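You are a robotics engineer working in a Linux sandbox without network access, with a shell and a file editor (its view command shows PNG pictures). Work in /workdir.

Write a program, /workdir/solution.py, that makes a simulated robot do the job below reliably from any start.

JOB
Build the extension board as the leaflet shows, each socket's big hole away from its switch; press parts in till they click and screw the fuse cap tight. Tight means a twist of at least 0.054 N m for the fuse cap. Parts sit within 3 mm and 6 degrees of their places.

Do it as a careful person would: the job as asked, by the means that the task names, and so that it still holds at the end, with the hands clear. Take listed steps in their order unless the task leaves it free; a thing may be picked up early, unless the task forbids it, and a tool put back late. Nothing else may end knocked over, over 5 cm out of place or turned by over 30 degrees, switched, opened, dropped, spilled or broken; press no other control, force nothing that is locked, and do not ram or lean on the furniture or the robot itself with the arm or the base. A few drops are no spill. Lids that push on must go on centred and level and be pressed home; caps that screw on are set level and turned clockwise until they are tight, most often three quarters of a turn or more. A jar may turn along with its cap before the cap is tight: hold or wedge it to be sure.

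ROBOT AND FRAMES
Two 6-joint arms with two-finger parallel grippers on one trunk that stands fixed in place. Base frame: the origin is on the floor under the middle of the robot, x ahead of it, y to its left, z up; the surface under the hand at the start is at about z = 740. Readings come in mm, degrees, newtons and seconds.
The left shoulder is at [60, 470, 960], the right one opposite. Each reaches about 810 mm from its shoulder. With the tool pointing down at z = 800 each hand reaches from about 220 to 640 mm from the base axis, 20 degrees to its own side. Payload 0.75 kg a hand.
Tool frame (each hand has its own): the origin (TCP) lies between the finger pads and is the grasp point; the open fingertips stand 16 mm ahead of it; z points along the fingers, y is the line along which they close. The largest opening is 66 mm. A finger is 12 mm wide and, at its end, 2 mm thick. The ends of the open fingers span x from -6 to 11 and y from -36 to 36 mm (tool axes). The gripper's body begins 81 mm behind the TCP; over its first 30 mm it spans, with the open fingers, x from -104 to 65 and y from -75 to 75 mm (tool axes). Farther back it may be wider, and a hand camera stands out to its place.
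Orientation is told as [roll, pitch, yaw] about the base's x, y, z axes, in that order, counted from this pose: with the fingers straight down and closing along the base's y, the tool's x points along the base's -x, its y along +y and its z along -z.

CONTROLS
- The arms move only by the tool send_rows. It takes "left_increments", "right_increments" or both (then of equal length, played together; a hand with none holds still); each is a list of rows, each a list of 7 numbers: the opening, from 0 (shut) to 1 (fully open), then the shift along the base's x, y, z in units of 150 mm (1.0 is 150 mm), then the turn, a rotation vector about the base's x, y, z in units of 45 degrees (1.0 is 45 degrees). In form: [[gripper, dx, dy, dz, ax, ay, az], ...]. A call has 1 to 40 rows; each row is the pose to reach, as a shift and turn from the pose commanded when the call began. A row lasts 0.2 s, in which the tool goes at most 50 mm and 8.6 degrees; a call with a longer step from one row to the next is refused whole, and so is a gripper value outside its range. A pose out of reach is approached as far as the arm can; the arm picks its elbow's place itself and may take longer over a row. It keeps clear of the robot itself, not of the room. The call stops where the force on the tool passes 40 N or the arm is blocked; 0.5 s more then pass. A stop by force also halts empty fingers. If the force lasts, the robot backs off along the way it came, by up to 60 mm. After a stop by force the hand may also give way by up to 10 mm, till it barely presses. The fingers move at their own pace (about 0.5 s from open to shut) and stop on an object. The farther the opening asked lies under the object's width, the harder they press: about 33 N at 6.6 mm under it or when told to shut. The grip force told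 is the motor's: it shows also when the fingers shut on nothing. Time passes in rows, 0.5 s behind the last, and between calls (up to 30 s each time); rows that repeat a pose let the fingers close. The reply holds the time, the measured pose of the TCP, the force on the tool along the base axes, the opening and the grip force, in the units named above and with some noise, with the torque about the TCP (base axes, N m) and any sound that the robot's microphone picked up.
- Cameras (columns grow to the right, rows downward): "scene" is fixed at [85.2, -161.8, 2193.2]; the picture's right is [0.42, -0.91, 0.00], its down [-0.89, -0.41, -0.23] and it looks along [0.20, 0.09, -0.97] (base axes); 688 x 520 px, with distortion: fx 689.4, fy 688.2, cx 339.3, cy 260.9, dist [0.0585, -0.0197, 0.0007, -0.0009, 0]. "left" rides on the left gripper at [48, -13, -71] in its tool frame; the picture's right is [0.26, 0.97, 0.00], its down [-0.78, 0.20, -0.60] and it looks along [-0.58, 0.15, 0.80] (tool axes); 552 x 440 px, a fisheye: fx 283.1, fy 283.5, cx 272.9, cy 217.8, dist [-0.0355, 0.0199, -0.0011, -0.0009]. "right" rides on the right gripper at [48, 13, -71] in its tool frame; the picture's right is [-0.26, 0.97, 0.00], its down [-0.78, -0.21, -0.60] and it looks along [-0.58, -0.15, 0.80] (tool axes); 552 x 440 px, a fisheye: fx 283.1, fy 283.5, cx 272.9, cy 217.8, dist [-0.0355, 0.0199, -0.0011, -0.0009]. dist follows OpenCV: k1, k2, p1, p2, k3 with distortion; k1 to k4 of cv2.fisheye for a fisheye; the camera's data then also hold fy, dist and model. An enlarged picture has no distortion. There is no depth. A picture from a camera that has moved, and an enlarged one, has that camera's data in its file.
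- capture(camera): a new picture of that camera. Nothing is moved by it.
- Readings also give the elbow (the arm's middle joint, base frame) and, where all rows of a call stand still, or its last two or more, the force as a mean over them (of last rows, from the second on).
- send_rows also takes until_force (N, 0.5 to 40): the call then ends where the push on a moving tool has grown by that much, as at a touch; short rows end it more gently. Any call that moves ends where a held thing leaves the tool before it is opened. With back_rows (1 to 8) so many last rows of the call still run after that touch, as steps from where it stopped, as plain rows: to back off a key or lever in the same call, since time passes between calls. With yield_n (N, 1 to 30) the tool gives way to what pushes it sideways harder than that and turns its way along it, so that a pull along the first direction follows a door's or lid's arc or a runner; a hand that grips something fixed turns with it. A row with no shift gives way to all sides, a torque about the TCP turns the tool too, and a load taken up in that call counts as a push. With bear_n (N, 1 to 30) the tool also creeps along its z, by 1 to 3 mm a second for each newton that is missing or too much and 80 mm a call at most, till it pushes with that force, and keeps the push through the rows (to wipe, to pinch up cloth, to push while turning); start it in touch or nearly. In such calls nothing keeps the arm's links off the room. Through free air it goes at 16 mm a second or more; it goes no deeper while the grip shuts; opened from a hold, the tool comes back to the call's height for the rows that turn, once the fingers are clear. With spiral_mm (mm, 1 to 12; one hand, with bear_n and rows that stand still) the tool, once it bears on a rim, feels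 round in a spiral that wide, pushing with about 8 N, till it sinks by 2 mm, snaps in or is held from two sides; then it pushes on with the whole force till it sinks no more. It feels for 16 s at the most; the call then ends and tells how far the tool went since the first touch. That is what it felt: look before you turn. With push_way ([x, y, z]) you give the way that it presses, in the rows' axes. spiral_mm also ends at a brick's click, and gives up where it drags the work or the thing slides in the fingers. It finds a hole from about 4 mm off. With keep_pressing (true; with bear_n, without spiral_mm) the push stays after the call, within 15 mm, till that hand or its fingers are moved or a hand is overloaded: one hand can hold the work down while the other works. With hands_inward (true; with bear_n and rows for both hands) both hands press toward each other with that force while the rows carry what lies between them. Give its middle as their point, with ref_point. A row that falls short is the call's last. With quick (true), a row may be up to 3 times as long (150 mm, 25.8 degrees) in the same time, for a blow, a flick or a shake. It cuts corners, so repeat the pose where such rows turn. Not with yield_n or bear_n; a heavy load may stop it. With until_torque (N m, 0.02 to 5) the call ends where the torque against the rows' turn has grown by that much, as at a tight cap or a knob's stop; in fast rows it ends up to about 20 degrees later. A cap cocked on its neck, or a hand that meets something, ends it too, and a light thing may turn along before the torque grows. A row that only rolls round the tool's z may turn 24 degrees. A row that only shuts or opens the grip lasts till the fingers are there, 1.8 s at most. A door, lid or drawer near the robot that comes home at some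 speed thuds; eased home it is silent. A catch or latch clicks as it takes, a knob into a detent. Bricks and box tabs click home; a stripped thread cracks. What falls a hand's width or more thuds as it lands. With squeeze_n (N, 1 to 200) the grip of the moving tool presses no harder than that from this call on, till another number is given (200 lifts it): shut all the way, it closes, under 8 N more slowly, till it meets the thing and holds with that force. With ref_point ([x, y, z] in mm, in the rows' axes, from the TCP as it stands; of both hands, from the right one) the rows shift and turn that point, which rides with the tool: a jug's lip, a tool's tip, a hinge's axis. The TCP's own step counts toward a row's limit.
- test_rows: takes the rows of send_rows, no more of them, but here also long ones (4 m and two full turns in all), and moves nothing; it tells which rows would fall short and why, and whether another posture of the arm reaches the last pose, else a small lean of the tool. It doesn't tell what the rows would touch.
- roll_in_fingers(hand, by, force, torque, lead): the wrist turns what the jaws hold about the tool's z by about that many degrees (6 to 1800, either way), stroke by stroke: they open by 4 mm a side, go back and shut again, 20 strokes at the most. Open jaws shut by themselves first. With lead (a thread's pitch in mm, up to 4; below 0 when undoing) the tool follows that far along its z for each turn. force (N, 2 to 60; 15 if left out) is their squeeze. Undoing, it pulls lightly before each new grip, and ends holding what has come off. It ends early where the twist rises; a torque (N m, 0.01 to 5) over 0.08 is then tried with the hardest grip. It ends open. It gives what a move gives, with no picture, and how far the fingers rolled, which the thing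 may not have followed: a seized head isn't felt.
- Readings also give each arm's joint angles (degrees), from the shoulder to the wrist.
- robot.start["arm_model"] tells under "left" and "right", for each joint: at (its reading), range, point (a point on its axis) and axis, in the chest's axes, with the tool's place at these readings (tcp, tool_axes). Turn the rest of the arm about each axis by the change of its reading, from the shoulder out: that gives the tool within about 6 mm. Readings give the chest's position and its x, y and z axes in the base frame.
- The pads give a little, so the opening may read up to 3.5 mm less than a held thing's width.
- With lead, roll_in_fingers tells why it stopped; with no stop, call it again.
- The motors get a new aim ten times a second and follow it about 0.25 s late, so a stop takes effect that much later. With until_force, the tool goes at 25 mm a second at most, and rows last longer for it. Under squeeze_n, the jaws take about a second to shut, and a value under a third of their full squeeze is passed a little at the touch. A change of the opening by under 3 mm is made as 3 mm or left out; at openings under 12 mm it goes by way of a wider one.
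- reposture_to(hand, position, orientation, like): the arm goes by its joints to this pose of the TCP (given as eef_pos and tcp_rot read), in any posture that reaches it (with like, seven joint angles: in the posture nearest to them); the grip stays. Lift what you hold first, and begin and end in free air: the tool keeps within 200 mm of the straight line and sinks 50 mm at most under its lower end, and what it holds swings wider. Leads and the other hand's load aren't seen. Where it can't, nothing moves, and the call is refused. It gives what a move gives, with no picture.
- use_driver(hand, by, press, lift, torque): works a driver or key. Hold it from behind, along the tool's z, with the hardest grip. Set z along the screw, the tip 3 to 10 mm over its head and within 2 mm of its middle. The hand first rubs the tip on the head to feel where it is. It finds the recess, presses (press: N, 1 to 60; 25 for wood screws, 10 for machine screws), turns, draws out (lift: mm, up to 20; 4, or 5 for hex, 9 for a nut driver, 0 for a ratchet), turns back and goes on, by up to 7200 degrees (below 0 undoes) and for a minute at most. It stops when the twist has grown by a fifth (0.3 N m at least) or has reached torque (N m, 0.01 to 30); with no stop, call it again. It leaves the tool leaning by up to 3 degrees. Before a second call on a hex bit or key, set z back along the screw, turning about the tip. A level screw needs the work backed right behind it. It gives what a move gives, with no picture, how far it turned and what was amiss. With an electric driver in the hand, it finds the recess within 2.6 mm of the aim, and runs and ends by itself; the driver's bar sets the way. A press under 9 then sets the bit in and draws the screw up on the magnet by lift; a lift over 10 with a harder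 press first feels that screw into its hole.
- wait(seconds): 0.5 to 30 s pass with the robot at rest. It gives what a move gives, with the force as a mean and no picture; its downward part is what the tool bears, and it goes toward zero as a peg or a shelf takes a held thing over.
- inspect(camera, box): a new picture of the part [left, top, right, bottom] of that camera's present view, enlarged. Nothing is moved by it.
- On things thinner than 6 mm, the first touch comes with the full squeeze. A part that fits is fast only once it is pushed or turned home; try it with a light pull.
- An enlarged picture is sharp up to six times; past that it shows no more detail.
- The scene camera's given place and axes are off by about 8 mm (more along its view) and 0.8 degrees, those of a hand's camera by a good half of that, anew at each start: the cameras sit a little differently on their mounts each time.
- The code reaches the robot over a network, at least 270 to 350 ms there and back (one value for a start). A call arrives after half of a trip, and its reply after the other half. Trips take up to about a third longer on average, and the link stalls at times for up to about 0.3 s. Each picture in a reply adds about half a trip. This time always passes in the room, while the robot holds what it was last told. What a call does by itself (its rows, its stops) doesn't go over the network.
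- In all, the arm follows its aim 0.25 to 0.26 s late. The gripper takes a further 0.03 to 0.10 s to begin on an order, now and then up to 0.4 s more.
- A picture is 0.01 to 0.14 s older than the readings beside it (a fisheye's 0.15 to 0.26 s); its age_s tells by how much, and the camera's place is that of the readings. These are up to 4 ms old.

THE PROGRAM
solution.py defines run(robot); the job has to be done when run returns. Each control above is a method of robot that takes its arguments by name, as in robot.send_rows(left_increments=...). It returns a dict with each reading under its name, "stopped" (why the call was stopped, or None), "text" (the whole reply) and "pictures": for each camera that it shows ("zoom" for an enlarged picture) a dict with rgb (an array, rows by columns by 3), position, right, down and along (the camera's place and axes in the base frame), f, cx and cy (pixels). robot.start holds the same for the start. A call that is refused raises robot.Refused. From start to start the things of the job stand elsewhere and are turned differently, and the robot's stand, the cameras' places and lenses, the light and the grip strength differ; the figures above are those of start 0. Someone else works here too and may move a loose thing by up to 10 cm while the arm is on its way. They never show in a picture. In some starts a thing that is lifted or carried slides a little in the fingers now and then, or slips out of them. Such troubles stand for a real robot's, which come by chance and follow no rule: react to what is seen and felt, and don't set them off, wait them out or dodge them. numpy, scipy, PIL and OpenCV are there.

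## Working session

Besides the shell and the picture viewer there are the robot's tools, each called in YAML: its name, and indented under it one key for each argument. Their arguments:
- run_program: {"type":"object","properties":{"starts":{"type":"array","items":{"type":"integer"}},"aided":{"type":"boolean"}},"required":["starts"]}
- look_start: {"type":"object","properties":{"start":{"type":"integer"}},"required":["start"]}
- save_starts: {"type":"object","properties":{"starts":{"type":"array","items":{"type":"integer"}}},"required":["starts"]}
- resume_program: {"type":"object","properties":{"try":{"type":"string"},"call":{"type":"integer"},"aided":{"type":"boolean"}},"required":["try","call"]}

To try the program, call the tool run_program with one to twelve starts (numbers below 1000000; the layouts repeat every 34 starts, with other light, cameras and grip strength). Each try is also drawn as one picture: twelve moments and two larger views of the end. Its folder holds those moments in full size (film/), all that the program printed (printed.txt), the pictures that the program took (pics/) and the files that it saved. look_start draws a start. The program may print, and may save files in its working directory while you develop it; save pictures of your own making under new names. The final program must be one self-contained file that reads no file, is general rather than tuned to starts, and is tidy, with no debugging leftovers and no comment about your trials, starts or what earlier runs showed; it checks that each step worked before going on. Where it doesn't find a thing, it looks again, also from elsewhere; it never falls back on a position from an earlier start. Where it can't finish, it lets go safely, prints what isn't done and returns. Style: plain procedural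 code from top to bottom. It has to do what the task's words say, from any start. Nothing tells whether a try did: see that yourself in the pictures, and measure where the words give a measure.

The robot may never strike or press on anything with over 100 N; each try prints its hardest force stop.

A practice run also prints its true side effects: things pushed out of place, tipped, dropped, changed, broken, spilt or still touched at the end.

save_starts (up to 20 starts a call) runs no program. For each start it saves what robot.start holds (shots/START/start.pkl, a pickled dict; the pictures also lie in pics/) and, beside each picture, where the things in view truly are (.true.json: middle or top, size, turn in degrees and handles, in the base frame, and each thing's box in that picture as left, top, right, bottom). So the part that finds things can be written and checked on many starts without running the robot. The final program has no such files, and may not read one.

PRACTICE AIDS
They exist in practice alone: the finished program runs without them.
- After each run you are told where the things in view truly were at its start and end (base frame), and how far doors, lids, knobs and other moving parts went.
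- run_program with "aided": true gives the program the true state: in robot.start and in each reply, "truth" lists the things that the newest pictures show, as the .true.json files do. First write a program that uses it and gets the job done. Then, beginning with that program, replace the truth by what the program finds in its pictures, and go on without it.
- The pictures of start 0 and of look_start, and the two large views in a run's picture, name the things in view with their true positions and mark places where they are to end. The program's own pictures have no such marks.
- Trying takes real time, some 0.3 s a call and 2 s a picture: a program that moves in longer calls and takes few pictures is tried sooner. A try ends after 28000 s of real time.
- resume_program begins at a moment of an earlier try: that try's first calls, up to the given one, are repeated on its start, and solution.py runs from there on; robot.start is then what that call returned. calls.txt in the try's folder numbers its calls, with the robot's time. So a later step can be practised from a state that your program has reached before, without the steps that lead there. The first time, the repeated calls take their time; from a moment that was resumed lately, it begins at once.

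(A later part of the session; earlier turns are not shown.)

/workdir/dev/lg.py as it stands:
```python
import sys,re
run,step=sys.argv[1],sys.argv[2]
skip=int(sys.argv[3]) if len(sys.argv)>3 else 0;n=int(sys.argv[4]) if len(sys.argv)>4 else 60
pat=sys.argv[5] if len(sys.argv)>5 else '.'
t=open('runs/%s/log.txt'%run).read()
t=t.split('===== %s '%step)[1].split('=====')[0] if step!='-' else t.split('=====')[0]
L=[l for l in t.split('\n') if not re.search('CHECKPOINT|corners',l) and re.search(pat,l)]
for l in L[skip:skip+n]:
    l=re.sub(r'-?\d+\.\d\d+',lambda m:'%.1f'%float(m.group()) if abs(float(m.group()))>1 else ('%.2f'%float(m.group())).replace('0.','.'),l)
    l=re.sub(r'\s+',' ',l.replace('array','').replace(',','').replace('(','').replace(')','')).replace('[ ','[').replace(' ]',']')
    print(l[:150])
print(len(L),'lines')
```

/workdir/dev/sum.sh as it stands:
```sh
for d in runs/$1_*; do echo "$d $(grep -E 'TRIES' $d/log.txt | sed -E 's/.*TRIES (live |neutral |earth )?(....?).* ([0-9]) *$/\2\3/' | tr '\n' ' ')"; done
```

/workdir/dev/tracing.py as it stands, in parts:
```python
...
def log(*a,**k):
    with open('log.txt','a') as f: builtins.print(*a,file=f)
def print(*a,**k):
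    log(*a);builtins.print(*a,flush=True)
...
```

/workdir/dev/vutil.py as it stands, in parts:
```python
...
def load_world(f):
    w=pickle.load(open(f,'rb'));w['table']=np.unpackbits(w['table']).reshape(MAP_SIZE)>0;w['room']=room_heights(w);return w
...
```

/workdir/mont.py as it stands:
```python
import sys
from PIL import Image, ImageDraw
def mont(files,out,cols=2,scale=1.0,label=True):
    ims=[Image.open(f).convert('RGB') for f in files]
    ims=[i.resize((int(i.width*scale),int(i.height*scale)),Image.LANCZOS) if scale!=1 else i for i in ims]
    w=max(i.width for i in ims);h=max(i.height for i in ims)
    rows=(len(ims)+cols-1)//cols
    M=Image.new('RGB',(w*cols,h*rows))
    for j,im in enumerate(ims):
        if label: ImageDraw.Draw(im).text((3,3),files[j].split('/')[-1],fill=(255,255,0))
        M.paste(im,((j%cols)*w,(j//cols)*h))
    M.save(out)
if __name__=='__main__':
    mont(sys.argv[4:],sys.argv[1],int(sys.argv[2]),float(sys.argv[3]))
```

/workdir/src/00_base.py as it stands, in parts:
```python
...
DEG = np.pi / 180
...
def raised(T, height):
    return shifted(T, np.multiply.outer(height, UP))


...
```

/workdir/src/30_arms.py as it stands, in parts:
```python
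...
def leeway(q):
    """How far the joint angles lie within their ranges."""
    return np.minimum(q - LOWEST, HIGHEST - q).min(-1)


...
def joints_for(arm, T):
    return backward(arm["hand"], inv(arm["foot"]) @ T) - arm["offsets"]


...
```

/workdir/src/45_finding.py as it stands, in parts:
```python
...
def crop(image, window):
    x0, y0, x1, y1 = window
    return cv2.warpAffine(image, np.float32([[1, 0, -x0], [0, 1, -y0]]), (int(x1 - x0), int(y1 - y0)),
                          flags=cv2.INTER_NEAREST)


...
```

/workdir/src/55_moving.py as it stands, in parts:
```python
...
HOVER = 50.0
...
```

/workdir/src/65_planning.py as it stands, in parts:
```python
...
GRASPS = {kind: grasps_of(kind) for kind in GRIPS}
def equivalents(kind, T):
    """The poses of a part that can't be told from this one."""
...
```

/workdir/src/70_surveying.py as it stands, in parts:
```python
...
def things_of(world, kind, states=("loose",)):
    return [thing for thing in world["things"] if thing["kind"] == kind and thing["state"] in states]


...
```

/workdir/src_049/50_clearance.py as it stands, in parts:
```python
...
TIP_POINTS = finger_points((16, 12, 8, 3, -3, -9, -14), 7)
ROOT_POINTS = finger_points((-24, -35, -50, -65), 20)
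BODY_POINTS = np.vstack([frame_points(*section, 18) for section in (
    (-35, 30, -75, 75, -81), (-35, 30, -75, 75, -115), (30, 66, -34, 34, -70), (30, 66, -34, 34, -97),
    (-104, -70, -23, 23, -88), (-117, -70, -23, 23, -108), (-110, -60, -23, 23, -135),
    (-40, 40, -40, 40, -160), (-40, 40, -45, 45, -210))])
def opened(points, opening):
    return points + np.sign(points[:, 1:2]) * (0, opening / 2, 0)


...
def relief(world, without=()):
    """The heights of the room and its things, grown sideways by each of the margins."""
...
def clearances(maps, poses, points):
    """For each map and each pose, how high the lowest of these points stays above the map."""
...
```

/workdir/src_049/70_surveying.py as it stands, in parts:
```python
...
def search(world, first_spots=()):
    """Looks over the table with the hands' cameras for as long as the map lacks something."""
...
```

run_program:
  starts: [61,63,64,67,41,50,40,57]

```text
start 61: the program ran to its end; ended at 2005 s after 917 calls; force stops 0; side effects: none; picture: runs/062_start61/film.png
truly, at the start (base frame, mm): board shell middle [439.0, 92.0, 757.0], turned -87.0 degrees; earth rail middle [417.0, 350.0, 748.0], turned 81.0 degrees; neutral rail middle [359.0, 411.0, 748.0], turned 89.0 degrees; live rail middle [275.0, 396.0, 748.0], turned 87.0 degrees; cartridge fuse middle [570.0, 32.0, 760.0], turned -78.0 degrees; surge guard middle [323.0, -344.0, 748.0], turned 171.0 degrees; grid frame middle [525.0, 482.0, 746.0], turned -95.0 degrees; socket module middle [329.0, 241.0, 754.0], turned -103.0 degrees; switch module middle [578.0, -140.0, 751.0], turned -112.0 degrees; socket module middle [250.0, 128.0, 754.0], turned 18.0 degrees; switch module middle [279.0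, -240.0, 751.0], turned 149.0 degrees; socket module middle [308.0, 50.0, 754.0], turned 56.0 degrees; switch module middle [302.0, -25.0, 751.0], turned 143.0 degrees; socket module middle [393.0, -281.0, 754.0], turned -159.0 degrees; switch module middle [265.0, -94.0, 751.0], turned -102.0 degrees; charging module middle [359.0, -143.0, 751.0], turned 139.0 degrees
truly, at the end (base frame, mm): board shell middle [445.0, 85.0, 757.0], turned -86.0 degrees; earth rail middle [473.0, 67.0, 754.0], turned -86.0 degrees; neutral rail middle [446.0, 65.0, 754.0], turned -87.0 degrees; live rail middle [419.0, 64.0, 754.0], turned -87.0 degrees; grid frame middle [445.0, 85.0, 775.0], turned -86.0 degrees; socket module middle [469.0, 91.0, 778.0], turned -87.0 degrees; switch module middle [422.0, -16.0, 778.0], turned -85.0 degrees; socket module middle [472.0, 39.0, 778.0], turned -87.0 degrees; switch module middle [415.0, 87.0, 778.0], turned -85.0 degrees; socket module middle [465.0, 143.0, 778.0], turned -86.0 degrees; switch module middle [412.0, 139.0, 778.0], turned 93.0 degrees; socket module middle [475.0, -13.0, 778.0], turned -86.0 degrees; switch module middle [418.0, 35.0, 778.0], turned 93.0 degrees; charging module middle [462.0, 193.0, 778.0], turned -87.0 degrees; pilot lamp middle [410.0, 169.0, 779.0], turned 125.0 degrees; fuse holder middle [408.0, 196.0, 782.0], turned 95.0 degrees
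Setback: the cover has slipped out of the fingers.
The extension board is built and its fuse cap is tight.

start 63: the program ran to its end; ended at 2325 s after 1080 calls; force stops 0; side effects: none; picture: runs/062_start63/film.png
truly, at the start (base frame, mm): board shell middle [490.0, 97.0, 757.0], turned -91.0 degrees; earth rail middle [468.0, 354.0, 748.0], turned -95.0 degrees; neutral rail middle [354.0, 398.0, 748.0], turned -88.0 degrees; live rail middle [304.0, 430.0, 748.0], turned -98.0 degrees; cartridge fuse middle [595.0, 45.0, 760.0], turned -91.0 degrees; surge guard middle [411.0, -220.0, 748.0], turned 167.0 degrees; grid frame middle [670.0, 423.0, 746.0], turned 34.0 degrees; socket module middle [389.0, 236.0, 754.0], turned 10.0 degrees; switch module middle [437.0, -406.0, 751.0], turned -71.0 degrees; socket module middle [351.0, 84.0, 754.0], turned 100.0 degrees; switch module middle [384.0, -368.0, 751.0], turned -70.0 degrees; socket module middle [364.0, -10.0, 754.0], turned 103.0 degrees; switch module middle [419.0, -281.0, 751.0], turned -148.0 degrees; socket module middle [314.0, -87.0, 754.0], turned 72.0 degrees; switch module middle [361.0, -278.0, 751.0], turned 127.0 degrees; charging module middle [425.0, -99.0, 751.0], turned 65.0 degrees
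truly, at the end (base frame, mm): board shell middle [498.0, 95.0, 757.0], turned -95.0 degrees; earth rail middle [524.0, 72.0, 754.0], turned 85.0 degrees; neutral rail middle [497.0, 75.0, 754.0], turned 85.0 degrees; live rail middle [470.0, 77.0, 754.0], turned 85.0 degrees; cartridge fuse middle [376.0, -94.0, 743.0], turned -70.0 degrees; surge guard middle [508.0, 203.0, 754.0], turned -94.0 degrees; grid frame middle [498.0, 95.0, 775.0], turned -95.0 degrees; socket module middle [527.0, 148.0, 778.0], turned -95.0 degrees; switch module middle [464.0, 50.0, 778.0], turned -95.0 degrees; socket module middle [523.0, 97.0, 778.0], turned -96.0 degrees; switch module middle [469.0, 102.0, 778.0], turned 84.0 degrees; socket module middle [513.0, -7.0, 778.0], turned -95.0 degrees; switch module middle [459.0, -2.0, 778.0], turned -94.0 degrees; socket module middle [518.0, 45.0, 778.0], turned -95.0 degrees; switch module middle [474.0, 153.0, 778.0], turned 85.0 degrees; charging module middle [532.0, 198.0, 778.0], turned 84.0 degrees
Setback: the switch isn't where it was.
Setback: the arm can't tilt the switch into its place.
Setback: the cover has slid in the fingers.
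Setback: the fuse isn't where it was.
Setback: the fuse isn't where it was.
Setback: the fuse isn't where it was.
Setback: the fuse isn't where it was.
Setback: the fuse isn't where it was.
Setback: the fuse isn't where it was.
Setback: the fuse isn't where it was.
Setback: the fuse isn't where it was.
Not done: fuse, cap.

start 64: the program ran to its end; ended at 1837 s after 747 calls; force stops 0; side effects: none; picture: runs/062_start64/film.png
truly, at the start (base frame, mm): board shell middle [439.0, 66.0, 757.0], turned -89.0 degrees; earth rail middle [478.0, 344.0, 748.0], turned -86.0 degrees; neutral rail middle [409.0, 350.0, 748.0], turned -103.0 degrees; live rail middle [246.0, 367.0, 748.0], turned -77.0 degrees; cartridge fuse middle [539.0, 32.0, 760.0], turned -94.0 degrees; surge guard middle [257.0, 9.0, 748.0], turned 38.0 degrees; grid frame middle [670.0, 428.0, 746.0], turned -4.0 degrees; socket module middle [300.0, 192.0, 754.0], turned 162.0 degrees; switch module middle [613.0, 111.0, 751.0], turned 50.0 degrees; socket module middle [283.0, 119.0, 754.0], turned -76.0 degrees; switch module middle [367.0, -211.0, 751.0], turned 176.0 degrees; socket module middle [335.0, -81.0, 754.0], turned 173.0 degrees; switch module middle [344.0, -304.0, 751.0], turned -41.0 degrees; socket module middle [313.0, -184.0, 754.0], turned 178.0 degrees; switch module middle [541.0, -47.0, 751.0], turned -38.0 degrees; charging module middle [271.0, -355.0, 751.0], turned 16.0 degrees
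truly, at the end (base frame, mm): board shell middle [443.0, 68.0, 757.0], turned -93.0 degrees; earth rail middle [469.0, 47.0, 754.0], turned 87.0 degrees; neutral rail middle [442.0, 49.0, 754.0], turned 87.0 degrees; live rail middle [415.0, 50.0, 754.0], turned 87.0 degrees; cartridge fuse middle [539.0, 32.0, 760.0], turned -94.0 degrees; surge guard middle [449.0, 176.0, 754.0], turned -92.0 degrees; grid frame middle [443.0, 68.0, 775.0], turned -93.0 degrees; socket module middle [470.0, 123.0, 778.0], turned -93.0 degrees; switch module middle [407.0, -30.0, 778.0], turned 87.0 degrees; socket module middle [467.0, 71.0, 778.0], turned -93.0 degrees; switch module middle [416.0, 126.0, 778.0], turned 86.0 degrees; socket module middle [464.0, 19.0, 778.0], turned -93.0 degrees; switch module middle [413.0, 74.0, 778.0], turned -92.0 degrees; socket module middle [461.0, -33.0, 778.0], turned -93.0 degrees; switch module middle [410.0, 22.0, 778.0], turned -92.0 degrees; charging module middle [473.0, 173.0, 778.0], turned 86.0 degrees
Setback: the fingers haven't shut on the holder.
Setback: no hand can get at the holder.
Setback: no hand can get at the holder.
Setback: no hand can get at the holder.
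Setback: no hand can get at the holder.
Setback: no hand can get at the holder.
Setback: no hand can get at the holder.
Setback: no hand can get at the holder.
Setback: no hand can get at the holder.
Not done: holder, lamp, cover, fuse, cap.

start 67: the program ran to its end; ended at 2207 s after 958 calls; force stops 0; side effects: none; picture: runs/062_start67/film.png
truly, at the start (base frame, mm): board shell middle [451.0, 16.0, 757.0], turned -90.0 degrees; earth rail middle [435.0, 390.0, 748.0], turned -87.0 degrees; neutral rail middle [339.0, 320.0, 748.0], turned -90.0 degrees; live rail middle [255.0, 341.0, 748.0], turned -102.0 degrees; cartridge fuse middle [576.0, -98.0, 760.0], turned -87.0 degrees; surge guard middle [393.0, -239.0, 748.0], turned 60.0 degrees; grid frame middle [526.0, 341.0, 746.0], turned 88.0 degrees; socket module middle [272.0, 153.0, 754.0], turned -77.0 degrees; switch module middle [692.0, -198.0, 751.0], turned 157.0 degrees; socket module middle [329.0, 63.0, 754.0], turned 125.0 degrees; switch module middle [616.0, -228.0, 751.0], turned 166.0 degrees; socket module middle [316.0, -47.0, 754.0], turned -112.0 degrees; switch module middle [403.0, -322.0, 751.0], turned 6.0 degrees; socket module middle [344.0, -144.0, 754.0], turned 46.0 degrees; switch module middle [308.0, -439.0, 751.0], turned 50.0 degrees; charging module middle [317.0, -276.0, 751.0], turned -38.0 degrees
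truly, at the end (base frame, mm): board shell middle [453.0, 22.0, 757.0], turned -91.0 degrees; earth rail middle [480.0, 2.0, 754.0], turned 89.0 degrees; neutral rail middle [452.0, 2.0, 754.0], turned 89.0 degrees; live rail middle [425.0, 3.0, 754.0], turned 89.0 degrees; surge guard middle [454.0, 130.0, 754.0], turned -91.0 degrees; grid frame middle [453.0, 22.0, 775.0], turned -91.0 degrees; socket module middle [475.0, -78.0, 778.0], turned -91.0 degrees; switch module middle [423.0, 79.0, 778.0], turned -91.0 degrees; socket module middle [477.0, 26.0, 778.0], turned -91.0 degrees; switch module middle [421.0, -77.0, 778.0], turned -90.0 degrees; socket module middle [477.0, 78.0, 778.0], turned -91.0 degrees; switch module middle [423.0, 27.0, 778.0], turned -90.0 degrees; socket module middle [476.0, -26.0, 778.0], turned -90.0 degrees; switch module middle [422.0, -25.0, 778.0], turned -89.0 degrees; charging module middle [478.0, 128.0, 778.0], turned -91.0 degrees; pilot lamp middle [424.0, 109.0, 779.0], turned -1.0 degrees
Setback: the socket has slipped out of the fingers.
The extension board is built and its fuse cap is tight.

start 41: the program ran to its end; ended at 2065 s after 934 calls; force stops 1, the hardest at 40 N; side effects: none; picture: runs/062_start41/film.png
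truly, at the start (base frame, mm): board shell middle [435.0, 30.0, 757.0], turned -90.0 degrees; earth rail middle [365.0, 325.0, 748.0], turned -85.0 degrees; neutral rail middle [320.0, 340.0, 748.0], turned -90.0 degrees; live rail middle [259.0, 336.0, 748.0], turned -106.0 degrees; cartridge fuse middle [545.0, -25.0, 760.0], turned -90.0 degrees; surge guard middle [349.0, -269.0, 748.0], turned 135.0 degrees; grid frame middle [562.0, 414.0, 746.0], turned -142.0 degrees; socket module middle [264.0, 183.0, 754.0], turned 180.0 degrees; switch module middle [343.0, -183.0, 751.0], turned -41.0 degrees; socket module middle [331.0, 95.0, 754.0], turned -133.0 degrees; switch module middle [606.0, -204.0, 751.0], turned 25.0 degrees; socket module middle [250.0, 108.0, 754.0], turned 179.0 degrees; switch module middle [289.0, -306.0, 751.0], turned 83.0 degrees; socket module middle [310.0, -48.0, 754.0], turned -66.0 degrees; switch module middle [238.0, -22.0, 751.0], turned 90.0 degrees; charging module middle [270.0, -188.0, 751.0], turned 132.0 degrees
truly, at the end (base frame, mm): board shell middle [438.0, 29.0, 757.0], turned -90.0 degrees; earth rail middle [465.0, 10.0, 754.0], turned 91.0 degrees; neutral rail middle [438.0, 9.0, 754.0], turned 90.0 degrees; live rail middle [411.0, 9.0, 754.0], turned -90.0 degrees; surge guard middle [437.0, 137.0, 754.0], turned 90.0 degrees; grid frame middle [438.0, 29.0, 775.0], turned -89.0 degrees; socket module middle [463.0, -19.0, 778.0], turned -90.0 degrees; switch module middle [408.0, 85.0, 778.0], turned -89.0 degrees; socket module middle [462.0, 33.0, 778.0], turned -89.0 degrees; switch module middle [409.0, -19.0, 778.0], turned -88.0 degrees; socket module middle [463.0, -71.0, 778.0], turned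 -89.0 degrees; switch module middle [408.0, 33.0, 778.0], turned 90.0 degrees; socket module middle [462.0, 85.0, 778.0], turned -89.0 degrees; switch module middle [409.0, -71.0, 778.0], turned -88.0 degrees; charging module middle [461.0, 135.0, 778.0], turned 90.0 degrees; pilot lamp middle [407.0, 115.0, 779.0], turned 5.0 degrees
Setback: the fingers don't get down round the socket.
The extension board is built and its fuse cap is tight.

start 50: the program ran to its end; ended at 2343 s after 1054 calls; force stops 0; side effects: none; picture: runs/062_start50/film.png
truly, at the start (base frame, mm): board shell middle [487.0, 171.0, 757.0], turned -90.0 degrees; earth rail middle [441.0, 526.0, 748.0], turned -85.0 degrees; neutral rail middle [396.0, 531.0, 748.0], turned -86.0 degrees; live rail middle [319.0, 436.0, 748.0], turned -68.0 degrees; surge guard middle [400.0, -107.0, 748.0], turned -119.0 degrees; grid frame middle [581.0, 536.0, 746.0], turned 65.0 degrees; socket module middle [314.0, 256.0, 754.0], turned -93.0 degrees; switch module middle [302.0, 30.0, 751.0], turned -131.0 degrees; socket module middle [385.0, 265.0, 754.0], turned -164.0 degrees; switch module middle [655.0, 98.0, 751.0], turned -146.0 degrees; socket module middle [329.0, 136.0, 754.0], turned 26.0 degrees; switch module middle [449.0, -335.0, 751.0], turned 151.0 degrees; socket module middle [385.0, 64.0, 754.0], turned -98.0 degrees; switch module middle [345.0, -242.0, 751.0], turned -78.0 degrees; charging module middle [437.0, -31.0, 751.0], turned 174.0 degrees; pilot lamp middle [374.0, 206.0, 747.0], turned -77.0 degrees
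truly, at the end (base frame, mm): board shell middle [487.0, 174.0, 757.0], turned -86.0 degrees; earth rail middle [515.0, 156.0, 754.0], turned 94.0 degrees; neutral rail middle [489.0, 154.0, 754.0], turned 94.0 degrees; live rail middle [462.0, 152.0, 754.0], turned 94.0 degrees; surge guard middle [480.0, 281.0, 754.0], turned 95.0 degrees; grid frame middle [487.0, 174.0, 775.0], turned -86.0 degrees; socket module middle [515.0, 127.0, 778.0], turned -87.0 degrees; switch module middle [454.0, 228.0, 778.0], turned 93.0 degrees; socket module middle [511.0, 179.0, 778.0], turned -87.0 degrees; switch module middle [461.0, 124.0, 778.0], turned 93.0 degrees; socket module middle [508.0, 231.0, 778.0], turned -86.0 degrees; switch module middle [457.0, 176.0, 778.0], turned 93.0 degrees; socket module middle [518.0, 76.0, 778.0], turned -87.0 degrees; switch module middle [464.0, 72.0, 778.0], turned -85.0 degrees; charging module middle [504.0, 281.0, 778.0], turned -86.0 degrees; pilot lamp middle [452.0, 258.0, 779.0], turned 6.0 degrees
Setback: the neutral rail isn't where it was.
Setback: no hand can get at the neutral rail.
Setback: no hand can get at the neutral rail.
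Setback: no hand can get at the neutral rail.
Setback: no hand can get at the neutral rail.
Setback: no hand can get at the neutral rail.
Setback: no hand can get at the neutral rail.
Setback: the cap has slid in the fingers.
The extension board is built and its fuse cap is tight.

start 40: the program ran to its end; ended at 2269 s after 1040 calls; force stops 1, the hardest at 45 N; side effects: none; picture: runs/062_start40/film.png
truly, at the start (base frame, mm): board shell middle [484.0, 135.0, 757.0], turned -93.0 degrees; earth rail middle [460.0, 439.0, 748.0], turned -98.0 degrees; neutral rail middle [373.0, 454.0, 748.0], turned -101.0 degrees; live rail middle [286.0, 447.0, 748.0], turned -86.0 degrees; surge guard middle [656.0, -135.0, 748.0], turned -67.0 degrees; grid frame middle [613.0, 536.0, 746.0], turned -63.0 degrees; socket module middle [368.0, 242.0, 754.0], turned -170.0 degrees; switch module middle [432.0, -248.0, 751.0], turned 46.0 degrees; socket module middle [372.0, 154.0, 754.0], turned -78.0 degrees; switch module middle [308.0, -219.0, 751.0], turned -161.0 degrees; socket module middle [350.0, 73.0, 754.0], turned 97.0 degrees; switch module middle [390.0, -50.0, 751.0], turned -15.0 degrees; socket module middle [303.0, -35.0, 754.0], turned 68.0 degrees; switch module middle [523.0, -336.0, 751.0], turned -115.0 degrees; charging module middle [397.0, -318.0, 751.0], turned -85.0 degrees; pilot lamp middle [299.0, 313.0, 747.0], turned -150.0 degrees
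truly, at the end (base frame, mm): board shell middle [487.0, 132.0, 757.0], turned -95.0 degrees; earth rail middle [512.0, 110.0, 754.0], turned -95.0 degrees; neutral rail middle [485.0, 112.0, 754.0], turned -95.0 degrees; live rail middle [458.0, 114.0, 754.0], turned 85.0 degrees; grid frame middle [487.0, 132.0, 775.0], turned -95.0 degrees; socket module middle [507.0, 82.0, 778.0], turned -95.0 degrees; switch module middle [453.0, 87.0, 778.0], turned 84.0 degrees; socket module middle [502.0, 30.0, 778.0], turned -95.0 degrees; switch module middle [448.0, 35.0, 778.0], turned -95.0 degrees; socket module middle [511.0, 134.0, 778.0], turned -95.0 degrees; switch module middle [461.0, 190.0, 778.0], turned 85.0 degrees; socket module middle [515.0, 186.0, 778.0], turned -94.0 degrees; switch module middle [457.0, 139.0, 778.0], turned 84.0 degrees; charging module middle [519.0, 236.0, 778.0], turned -95.0 degrees; pilot lamp middle [464.0, 220.0, 779.0], turned -21.0 degrees; fuse holder middle [466.0, 247.0, 782.0], turned 112.0 degrees
Setback: the neutral rail isn't where it was.
Setback: the neutral rail doesn't go in.
The extension board is built and its fuse cap is tight.

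start 57: the program ran to its end; ended at 2227 s after 995 calls; force stops 0; side effects: none; picture: runs/062_start57/film.png
truly, at the start (base frame, mm): board shell middle [420.0, 108.0, 757.0], turned -92.0 degrees; earth rail middle [423.0, 486.0, 748.0], turned -96.0 degrees; neutral rail middle [319.0, 497.0, 748.0], turned -84.0 degrees; live rail middle [248.0, 402.0, 748.0], turned -79.0 degrees; surge guard middle [578.0, -18.0, 748.0], turned 101.0 degrees; grid frame middle [559.0, 429.0, 746.0], turned -96.0 degrees; socket module middle [429.0, 324.0, 754.0], turned -177.0 degrees; switch module middle [297.0, 269.0, 751.0], turned -88.0 degrees; socket module middle [250.0, 176.0, 754.0], turned -78.0 degrees; switch module middle [412.0, -183.0, 751.0], turned -84.0 degrees; socket module middle [246.0, 95.0, 754.0], turned -16.0 degrees; switch module middle [303.0, -374.0, 751.0], turned 18.0 degrees; socket module middle [284.0, -87.0, 754.0], turned 109.0 degrees; switch module middle [329.0, -169.0, 751.0], turned -57.0 degrees; charging module middle [285.0, -260.0, 751.0], turned -65.0 degrees; pilot lamp middle [364.0, -63.0, 747.0], turned -89.0 degrees
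truly, at the end (base frame, mm): board shell middle [424.0, 117.0, 757.0], turned -90.0 degrees; earth rail middle [451.0, 97.0, 754.0], turned 90.0 degrees; neutral rail middle [424.0, 97.0, 754.0], turned -90.0 degrees; live rail middle [397.0, 97.0, 754.0], turned 90.0 degrees; grid frame middle [424.0, 117.0, 775.0], turned -90.0 degrees; socket module middle [448.0, 173.0, 778.0], turned -90.0 degrees; switch module middle [394.0, 69.0, 778.0], turned 89.0 degrees; socket module middle [448.0, 121.0, 778.0], turned -90.0 degrees; switch module middle [394.0, 121.0, 778.0], turned -89.0 degrees; socket module middle [448.0, 69.0, 778.0], turned -90.0 degrees; switch module middle [394.0, 17.0, 778.0], turned -89.0 degrees; socket module middle [448.0, 17.0, 778.0], turned -89.0 degrees; switch module middle [394.0, 173.0, 778.0], turned 89.0 degrees; charging module middle [448.0, 223.0, 778.0], turned -90.0 degrees; pilot lamp middle [394.0, 203.0, 779.0], turned 58.0 degrees; fuse holder middle [394.0, 230.0, 782.0], turned 13.0 degrees
The extension board is built and its fuse cap is tight.
```

```bash
cd /workdir; bash dev/sum.sh 062; python3 dev/lg.py 062_start63 17 0 40; echo; python3 dev/lg.py 062_start64 14 0 30
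```

```text
runs/062_start40 rail2 rail1 rail1 surg1 fram1 char1 sock1 sock1 sock1 sock1 swit1 swit1 swit1 swit1 hold1 lamp1 cove1 fuse1 cap1 
runs/062_start41 rail1 rail1 rail1 surg1 fram1 char1 sock1 sock1 sock3 sock1 swit1 swit1 swit1 swit1 hold1 lamp1 cove2 fuse1 cap1 
runs/062_start50 rail1 rail1 rail1 surg1 fram2 char1 sock1 sock1 sock1 sock1 swit1 swit1 swit2 swit1 hold2 lamp1 cove1 fuse1 cap1 
runs/062_start57 rail1 rail1 rail1 surg1 fram1 char1 sock1 sock1 sock1 sock1 swit1 swit5 swit1 swit1 hold1 lamp2 cove3 fuse1 cap1 
runs/062_start61 rail1 rail1 rail1 surg1 fram1 char1 sock1 sock1 sock1 sock1 swit1 swit1 swit1 swit1 hold1 lamp1 cove1 fuse1 cap2 
runs/062_start63 rail1 rail1 rail2 surg1 fram1 char1 sock1 sock1 sock1 sock2 swit1 swit1 swit1 swit1 hold1 lamp1 cove1 
runs/062_start64 rail1 rail1 rail1 surg1 fram1 char1 sock1 sock1 sock1 sock1 swit1 swit2 swit1 swit1 
runs/062_start67 rail2 rail1 rail1 surg1 fram2 char1 sock1 sock1 sock1 sock1 swit1 swit1 swit1 swit1 hold1 lamp1 cove1 fuse2 cap1 
fuse 
[958] plan fuse left False -0.3 6 15 [590.6 44.5 744.] [362.7 -100.6 744.] tilts [27 27] 
[961] look block .83 [.75 -.02 .05 -.05 .16 .01] #233
[967] at grasp [-1.1 -.91 -.36 0. .06 -.21] [-3.8 2. 1.4] 
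[968] shut 4.9 6 [-.99 -.76 -1.2 .21 .22 -0.1] [-7.1 6.2 2.3] 
[970] in hand fuse [.24 .69 .56] [-0.5 -2.7 0.6 .76 .01 -.19] #234
[972] in hand fuse [.73 .68 .56] [-0.5 -2.7 0.6 .76 .01 -.19] #235
[974] put down [-4.6 .08 -3.6 .33 .17 -.43] [-2.7 4.6 4.6] 
[976] plan fuse left True 1.7 6 16 [362.7 -100.6 744.] [474.8 209.3 788.9] tilts [15 15] 
[978] look fuse .41 [-11.1 12.7 -.47 -.11 -.01 1.8] #236
Setback: the fuse isn't where it was.
[990] look fuse .68 [-1.8 .54 .05 .15 .28 .26] #237
[990] plan fuse left True 1.7 6 16 [360.9 -100.1 744.0] [474.8 209.3 788.9] tilts [15 15] 
[992] look fuse .43 [-9.1 11.9 -.37 -.07 -.13 -.15] #238
Setback: the fuse isn't where it was.
[1004] look fuse .66 [-.55 .85 .01 -.04 -.04 -1.6] #239
[1004] plan fuse left True 1.6 6 16 [360.4 -99.2 744.1] [474.8 209.3 788.9] tilts [15 15] 
[1006] look fuse .42 [-8.7 11.3 -.41 -.03 -.04 -.01] #240
Setback: the fuse isn't where it was.
[1018] look fuse .68 [-.25 .22 .03 .19 -0.2 6.6] #241
[1018] plan fuse left True 1.6 6 16 [360.1 -99.0 744.1] [474.8 209.3 788.9] tilts [15 15] 
[1020] look fuse .37 [-9.9 10.4 -.45 -.06 .03 .95] #242
Setback: the fuse isn't where it was.
[1032] look fuse .69 [.22 -.33 .05 -.05 -.14 1.2] #243
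[1032] plan fuse left True 1.6 6 16 [360.4 -99.3 744.1] [474.8 209.3 788.9] tilts [15 15] 
[1034] look fuse .41 [-9.6 10.5 -.29 .06 -.01 -0.6] #244
Setback: the fuse isn't where it was.
[1046] look fuse .66 [.39 -.05 .02 -.01 -.09 .01] #245
[1046] plan fuse left True 1.6 6 16 [360.8 -99.4 744.2] [474.8 209.3 788.9] tilts [15 15] 
[1048] look fuse .43 [-10.2 10.1 -.54 -.16 -.05 -1.5] #246
[1048] plan fuse left True 1.1 6 16 [350.6 -89.3 743.6] [474.8 209.3 788.9] tilts [15 15] 
[1050] look fuse .42 [.56 5.2 -.16 -.08 -.06 3.3] #247
Setback: the fuse isn't where it was.
[1062] look fuse 0.6 [8.4 -8.2 .05 .07 -.42 -4.3] #248
[1062] plan fuse left True 1.3 6 16 [359.0 -97.6 743.7] [474.8 209.3 788.9] tilts [15 15] 
[1064] look fuse .41 [10.5 16.5 -.18 -.03 .04 4.2] #249
Setback: the fuse isn't where it was.
[1076] look fuse .69 [1.6 -1.8 .04 -.01 -0. 4.9] #250
[1076] plan fuse left True 1.5 6 16 [360.6 -99.4 743.7] [474.8 209.3 788.9] tilts [15 15] 
[1078] look fuse 0.4 [-9.9 10.7 -.53 .04 -0. -2.6] #251
42 lines

holder 
Setback: no hand can get at the holder.
[660] look holder .73 [-0.1 0.5 -.23 -.21 .31 .24] #177
Setback: no hand can get at the holder.
[674] look holder .75 [0.2 -.03 -.16 .14 .09 -.18] #178
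Setback: no hand can get at the holder.
[688] look holder .75 [.08 -.03 -.16 -.19 0.1 .22] #179
Setback: no hand can get at the holder.
[702] look holder .75 [-.17 -.03 0.1 .04 .12 -.24] #180
Setback: no hand can get at the holder.
[716] look holder .78 [-.01 .07 -.04 .15 .03 .23] #181
Setback: no hand can get at the holder.
[730] look holder .75 [-0. -.09 -.19 -.21 -.05 .01] #182
Setback: no hand can get at the holder.
[744] look holder .73 [.04 -.04 -.03 -.08 .11 .11] #183
Setback: no hand can get at the holder.
Not done: holder lamp cover fuse cap.
17 lines
```

```bash
cd /workdir && python3 mont.py /tmp/m.png 3 0.5 runs/062_start63/o233.jpg runs/062_start63/o235.jpg runs/062_start63/o236.jpg runs/062_start63/o237.jpg runs/062_start64/o177.jpg runs/062_start64/o178.jpg; python3 dev/lg.py 062_start64 - 0 60 'plan|look|shut|grasp|put|Setb|found|in hand'; python3 dev/lg.py 062_start64 - 0 1 'shell' | cut -c1-600
```

```text
[74] found {'socket': 1} ['socket' [354. 23.] .72] #24
[76] look socket .37 [-9.6 -2.1 .15 0.1 -.09 -.82] #25
[76] found {'socket': 1} ['socket' [353. 66.] .69] #26
[78] look socket .31 [-7.5 -3.4 .45 174.8 .79 42.5] #27
[78] found {'socket': 1} ['socket' [353. -23.] .69] #28
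[80] look socket 0.4 [9.2 -7.5 -.45 87.0 -1.9 24.1] #29
[80] found {'socket': 1} ['socket' [352. 173.] .66] #30
[82] look socket .49 [20.2 8.6 .71 -87.7 1.5 -20.6] #31
[87] found {'socket': 1} ['socket' [354. -32.] .74] #32
[89] look socket .43 [8.4 -6.1 -1.2 -88.9 -.36 -13.8] #33
[89] found {'socket': 1} ['socket' [290. -75.] .63] #34
[91] look socket .36 [1.6 2.7 -.61 -0.4 .28 -.26] #35
[91] found {'socket': 1} ['socket' [269. -175.] .61] #36
[93] look socket .36 [.07 -3.4 -1.9 -87.5 3.5 -22.3] #37
[95] found {'socket': 1} ['socket' [292. 197.] .83] #38
[97] look socket .97 [1.4 .53 .54 0.1 -1.1 -.82] #39
[97] plan switch right False -1.4 29 39 [540.1 -52.4 748.8] [392.9 -340.6 748.8] tilts [30 30] 
[99] look switch .86 [1.4 -1.2 -.14 .28 1.3 -.03] #40
[101] at grasp [.51 -.43 .23 -.33 .17 .05] [-9.4 -6.9 3.8] 
[102] shut 27.7 29 [.98 1.6 2.5 .42 .13 .07] [-4.6 -2.4 4.2] 
[104] in hand switch [.31 .47 .54] [-.29 -.09 3.6 -2.6 2.2 2.0] #41
[106] in hand switch [.35 .56 0.6] [-.12 -.01 3.6 -2.6 2.4 2.1] #42
[108] put down [0.6 -2.2 2.9 .28 -.03 -.02] [-12.5 -4.6 18.5] 
[110] plan holder right False 5.9 36.0 49 [608.7 10.5 749.9] [334.0 41.7 749.9] tilts [46 46] 
[112] look holder .62 [2.9 -1.8 .27 .29 .25 1.4] #43
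[116] at grasp [.04 -.16 .32 -.32 .15 .07] [-6.6 -6.5 4.8] 
[117] shut 0.0 36.0 [.44 .12 -.08 -.21 -.14 .13] [-7.7 -5.8 2.7] 
Setback: the fingers haven't shut on the holder.
[131] look holder 0.0 [1.5 0.4 .03 -0. 0. 1.1] #44
[131] found {'holder': 1} ['holder' [649. 75.] .81] #45
[135] look holder .74 [4.2 -1. -.26 -.17 .14 -1.7] #46
31 lines
[10] ['shell' 0.7 'cover' .88 'frame' .85 'block' .84 'socket' .89 'socket' .88 'live rail' .86 'neutral rail' .85 'earth rail' .84 'socket' .81 'surg
1 lines
```

View /tmp/m.png

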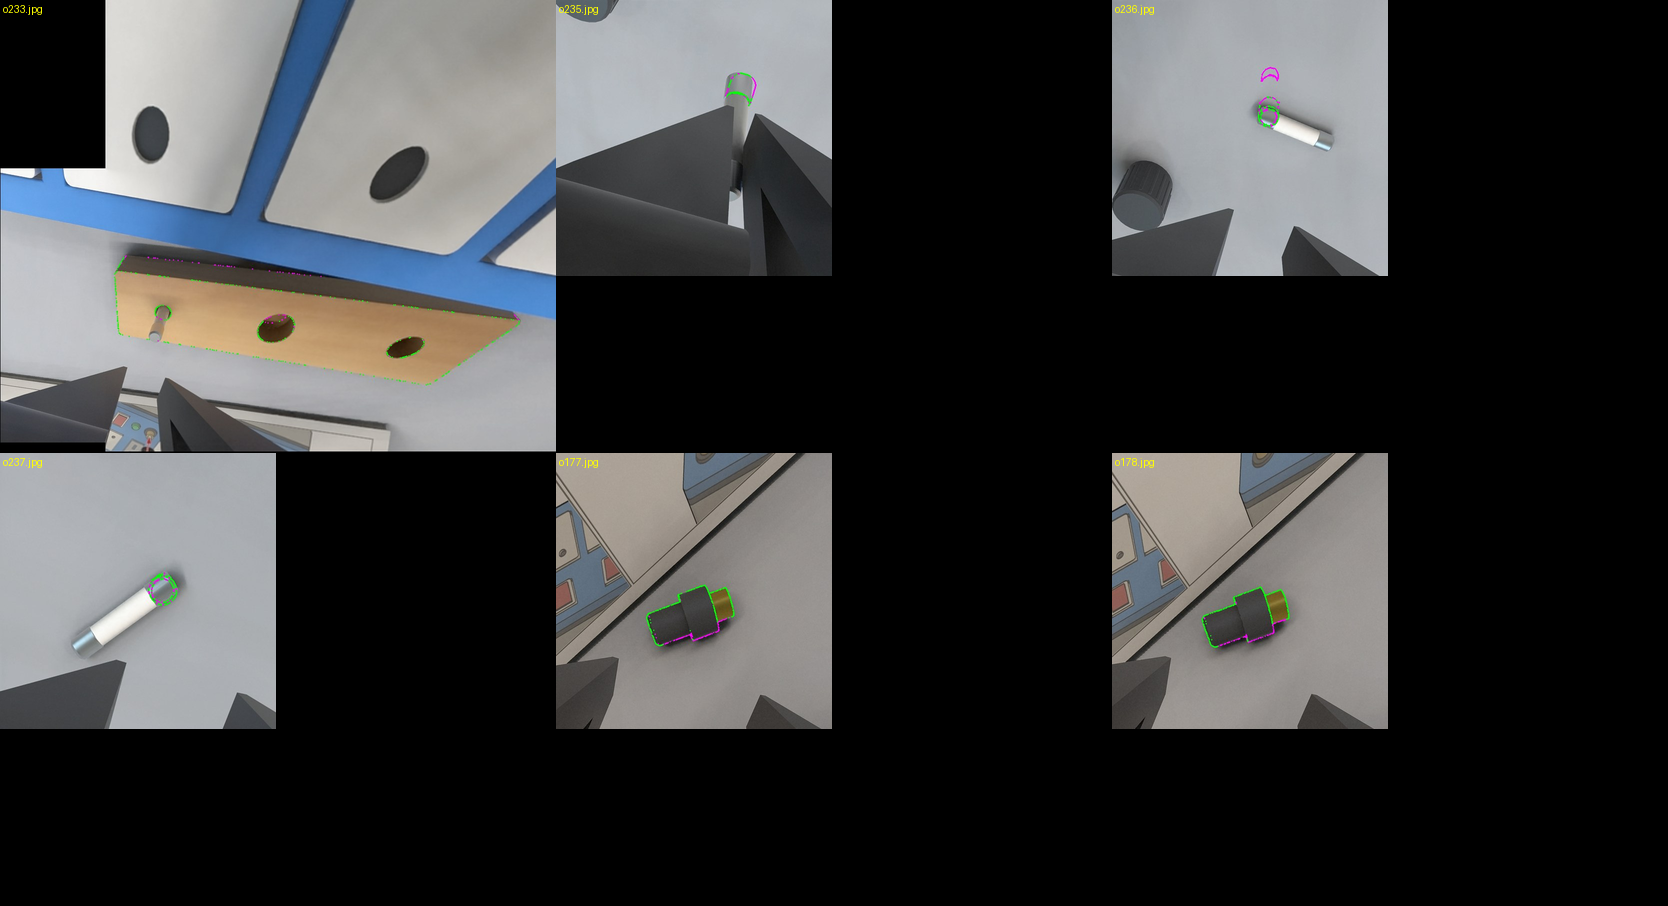

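```bash
cd /workdir && python3 dev/lg.py 062_start50 1 0 45 'plan|look|shut|grasp|put|Setb|found'; python3 mont.py /tmp/m.png 3 0.6 runs/062_start64/o043.jpg runs/062_start64/o044.jpg runs/062_start64/o045.jpg; cat > /tmp/why.py <<'EOF'
exec(open('/workdir/dev/vutil.py').read())
def why(world,thing,spare=5):
    kind=thing['kind'];maps=relief(world,[thing])
    tools=(equivalents(kind,thing['pose'])[:,None]@GRASPS[kind]['poses']).reshape(-1,4,4)
    op=np.resize(GRASPS[kind]['widths']+2*spare,len(tools))
    for arm in world['arms'].values():
        q=joints_for(arm,tools);tilt=np.arccos(-tools[:,2,2].clip(-1,1))/DEG
        above=joints_for(arm,raised(tools,HOVER))
        rows=[]
        for i in np.flatnonzero((leeway(q)>-3)&(tilt<75)):
            tips=clearances(maps[:2],tools[i:i+1],opened(TIP_POINTS,op[i]))[:,0]
            body=clearances(maps,tools[i:i+1],np.vstack([opened(ROOT_POINTS,op[i]),BODY_POINTS]))[:,0]
            viol=max(tilt[i]-58,0)+max(2-leeway(q[i]),0)+max(2-leeway(above[i]),0)+max(1-tips[0],0)+max(4-body[1],0)
            rows.append((viol,tilt[i],leeway(q[i]),leeway(above[i]),tips[0],body[0],body[1],op[i]))
        print(arm['hand'],len(rows));print(np.array(sorted(rows)[:5]))
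if __name__=='__main__':
    w=load_world('/workdir/runs/062_start63/ck_done16.pkl');why(w,things_of(w,'fuse')[0])
    w=load_world('/workdir/runs/062_start64/ck_done13.pkl');t=things_of(w,'holder')[0];print(t['pose'],w['leaflet']);why(w,t)
EOF
python3 /tmp/why.py
```

```text
[120] plan neutral rail left True 1.0 7.7 18 [392.7 517.1 740.] [490.1 141.6 745.8] tilts [0 0] 
[122] look neutral rail .04 [10. 2.0 .08 .01 .01 -.64] #35
Setback: the neutral rail isn't where it was.
[134] look neutral rail .05 [7.4 1.5 .01 0. -.01 .84] #36
[134] found {'neutral rail': 1} ['neutral rail' [156. 480.] 0.9] #37
[136] look neutral rail 0.2 [-2.6 -.86 -.19 -.03 0. .19] #38
[136] found {'neutral rail': 1} ['neutral rail' [157. 183.] .88] #39
[138] look neutral rail .51 [17.0 -6.1 .23 -.21 .12 .42] #40
[138] found {'neutral rail': 1} ['neutral rail' [344. 473.] .83] #41
[140] look neutral rail .66 [4.5 3.0 1.4 -.39 1.1 .07] #42
Setback: no hand can get at the neutral rail.
[151] look neutral rail .67 [.28 1.4 2.6 -.39 1.4 -0.] #43
Setback: no hand can get at the neutral rail.
[162] look neutral rail .71 [-.35 -.01 .61 -.39 1.0 .02] #44
Setback: no hand can get at the neutral rail.
[173] look neutral rail .64 [-.02 .06 .22 -.01 .14 -0.2] #45
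[173] found {'neutral rail': 1} ['neutral rail' [156. 469.] .86] #46
[175] look neutral rail 0.2 [-2.8 6.8 -.04 -.03 .01 .28] #47
[175] found {'neutral rail': 1} ['neutral rail' [157. 232.] .91] #48
[177] look neutral rail .56 [16.9 1.0 -.28 .04 .12 0.2] #49
[177] found {'neutral rail': 1} ['neutral rail' [344. 473.] .83] #50
[179] look neutral rail .72 [4.5 4.5 3.1 -.41 1.3 .06] #51
Setback: no hand can get at the neutral rail.
[190] look neutral rail .69 [.08 .01 1.4 -.44 1.5 -.01] #52
Setback: no hand can get at the neutral rail.
[201] look neutral rail 0.7 [-.59 4.6 -.01 -.24 .67 .03] #53
Setback: no hand can get at the neutral rail.
[212] look neutral rail .63 [.68 -4.8 -.15 -.03 .13 -.07] #54
[212] found {'neutral rail': 1} ['neutral rail' [156. 453.] .87] #55
[214] look neutral rail .22 [-3.2 -2.3 -.15 -.09 .01 -.04] #56
[214] found {'neutral rail': 1} ['neutral rail' [358. 476.] .84] #57
[216] look neutral rail .94 [.29 1.1 .55 0. 0.1 .11] #58
[216] plan neutral rail left True 1.3 7.7 18 [358.7 477.4 740.5] [490.1 141.6 745.8] tilts [5 5] 
[219] look neutral rail .82 [.15 0.1 .11 .05 -0.4 .04] #59
[222] at grasp [-.61 .34 -.33 .19 -.02 .08] [1. -0.1 1.6] 
[223] shut 6.8 7.7 [-1.7 .64 -.45 .17 .18 0.3] [-1.3 -0.7 2.3] 
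36 lines
left 208
[[ 0.6  25.    2.97  6.52  6.97 10.49  3.4  16.  ]
 [ 0.6  25.    2.97  6.52  6.97 10.49  3.4  16.  ]
 [ 0.71 25.    3.2   6.79  6.97  3.29  3.29 16.  ]
 [ 0.71 25.    3.2   6.79  6.97  3.29  3.29 16.  ]
 [ 0.71 25.    6.28 10.21  6.97  3.29  3.29 16.  ]]
right 58
[[ 14.2   45.     2.27   7.62   6.97 -10.2  -10.2   16.  ]
 [ 14.2   45.     2.27   7.62   6.97 -10.2  -10.2   16.  ]
 [ 16.64  45.    -0.44   4.96   6.97 -10.09 -10.2   16.  ]
 [ 16.64  45.    -0.44   4.96   6.97 -10.09 -10.2   16.  ]
 [ 16.94  45.    -0.74   4.68   6.97 -10.2  -10.2   16.  ]]
[[ -0.     0.9   -0.43 653.53]
 [ -0.    -0.43  -0.9   73.97]
 [ -1.    -0.     0.   749.6 ]
 [  0.     0.     0.     1.  ]] [[  1.     0.07   0.   660.02]
 [ -0.07   1.     0.   -37.13]
 [  0.     0.     1.   740.  ]
 [  0.     0.     0.     1.  ]]
left 2
[[  6.63  45.     0.44   6.35  -4.06   8.36   8.3   46.  ]
 [ 55.39  45.     0.95   6.95  -6.16 -31.99 -43.19  46.  ]]
right 0
[]
```

View /tmp/m.png

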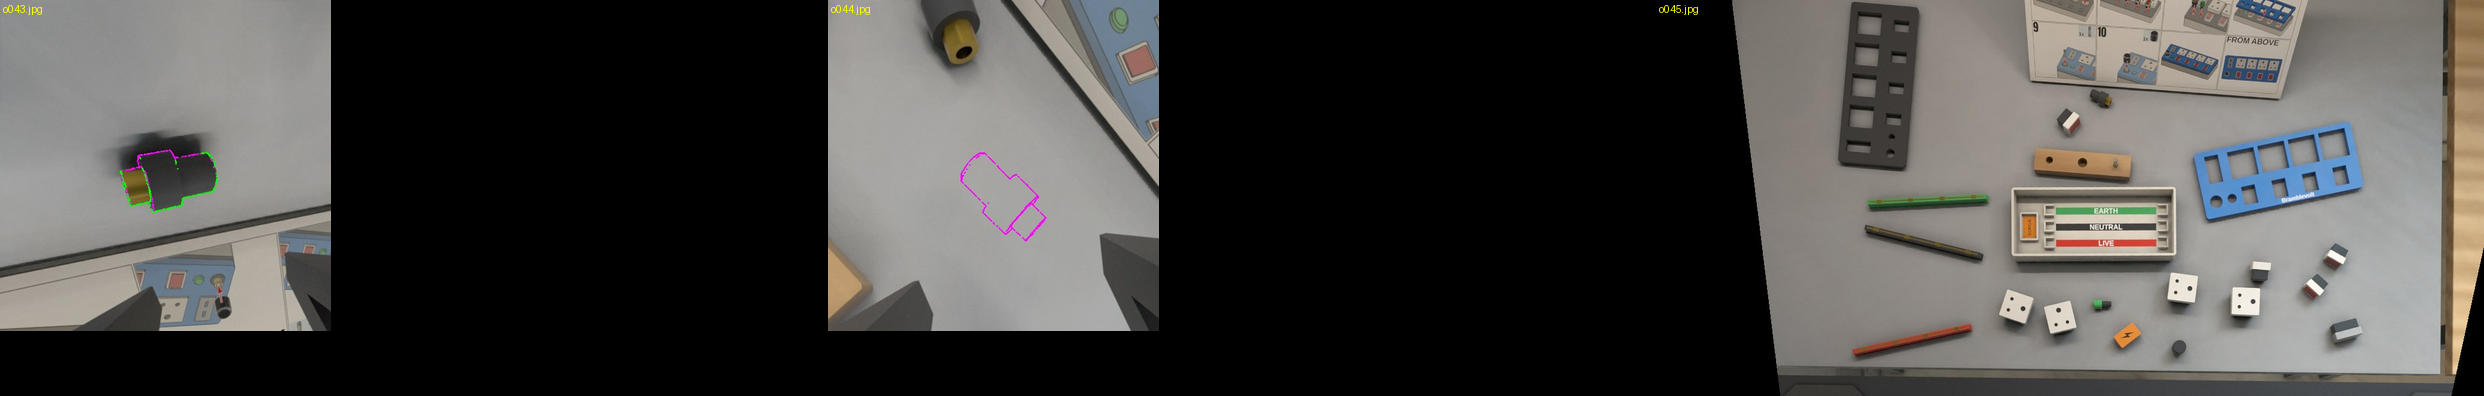

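```bash
cd /workdir && for d in runs/04[5-9]_* runs/05[0-4]_* runs/062_*; do python3 - $d <<'EOF'
import sys,re
t=open(sys.argv[1]+'/log.txt').read().split('=====')[0]
L=t.split('\n')
for i,l in enumerate(L):
    if ' plan ' in l:
        nxt=[x for x in L[i+1:i+5] if ' shut ' in x]
        m=re.search(r'plan (\S+( rail| guard)?) (\S+) \S+ (\S+) (\S+) (\S+) \[(.*?)\].*tilts (.*)',l)
        print(sys.argv[1][5:],m.group(1),m.group(3),'cost',m.group(4),'w',m.group(5),'op',m.group(6),[round(float(x)) for x in m.group(7).split()],m.group(8),'shut',nxt[0].split()[2] if nxt else None)
EOF
done; ls runs/*/ck_cal.pkl | wc -l
```

```text
051_start16 switch left cost 4.9 w 29 op 43 [642, 107, 749] [42, 42]  shut 27.4
051_start3 lamp left cost 2.7 w 14 op 24 [612, 149, 747] [28, 28]  shut 12.4
051_start3 switch left cost -0.6 w 30 op 42 [577, 77, 749] [27, 27]  shut 22.9
051_start3 switch left cost -0.6 w 30 op 42 [577, 77, 749] [27, 27]  shut None
051_start3 switch left cost -1.1 w 22 op 33 [576, 75, 753] [23, 23]  shut 20.8
054_start13 holder right cost 1.6 w 36.0 op 46 [560, -20, 750] [31, 31]  shut None
054_start13 holder right cost 1.6 w 36.0 op 46 [560, -20, 750] [31, 31]  shut 36.0
054_start16 switch left cost 4.8 w 29 op 43 [642, 107, 749] [42, 42]  shut 27.3
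062_start50 switch left cost 2.8 w 29 op 40 [643, 78, 749] [36, 36]  shut 27.3
062_start63 holder right cost 2.3 w 36.0 op 46 [575, -2, 750] [31, 31]  shut 36.0
062_start64 switch right cost -1.4 w 29 op 39 [540, -52, 749] [30, 30]  shut 27.7
062_start64 holder right cost 5.9 w 36.0 op 49 [609, 10, 750] [46, 46]  shut 0.0
062_start67 switch right cost 2.0 w 29 op 41 [701, -182, 749] [40, 40]  shut 27.2
37Traceback (most recent call last):
  File "<stdin>", line 2, in <module>
FileNotFoundError: [Errno 2] No such file or directory: 'runs/045_start0/log.txt'
Traceback (most recent call last):
  File "<stdin>", line 2, in <module>
FileNotFoundError: [Errno 2] No such file or directory: 'runs/046_start0/log.txt'
Traceback (most recent call last):
  File "<stdin>", line 2, in <module>
FileNotFoundError: [Errno 2] No such file or directory: 'runs/047_start0/log.txt'
Traceback (most recent call last):
  File "<stdin>", line 2, in <module>
FileNotFoundError: [Errno 2] No such file or directory: 'runs/052_start20/log.txt'
```

```bash
cd /workdir && python3 - <<'EOF'
from PIL import Image
im=Image.open('runs/062_start50/o041.jpg');print(im.size);im.crop((150,250,600,660)).resize((900,820)).save('/tmp/a.jpg')
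EOF
python3 mont.py /tmp/m.png 2 0.7 /tmp/a.jpg runs/062_start50/o042.jpg runs/062_start50/o044.jpg runs/062_start50/o058.jpg
```

```text
(1380, 660)
```

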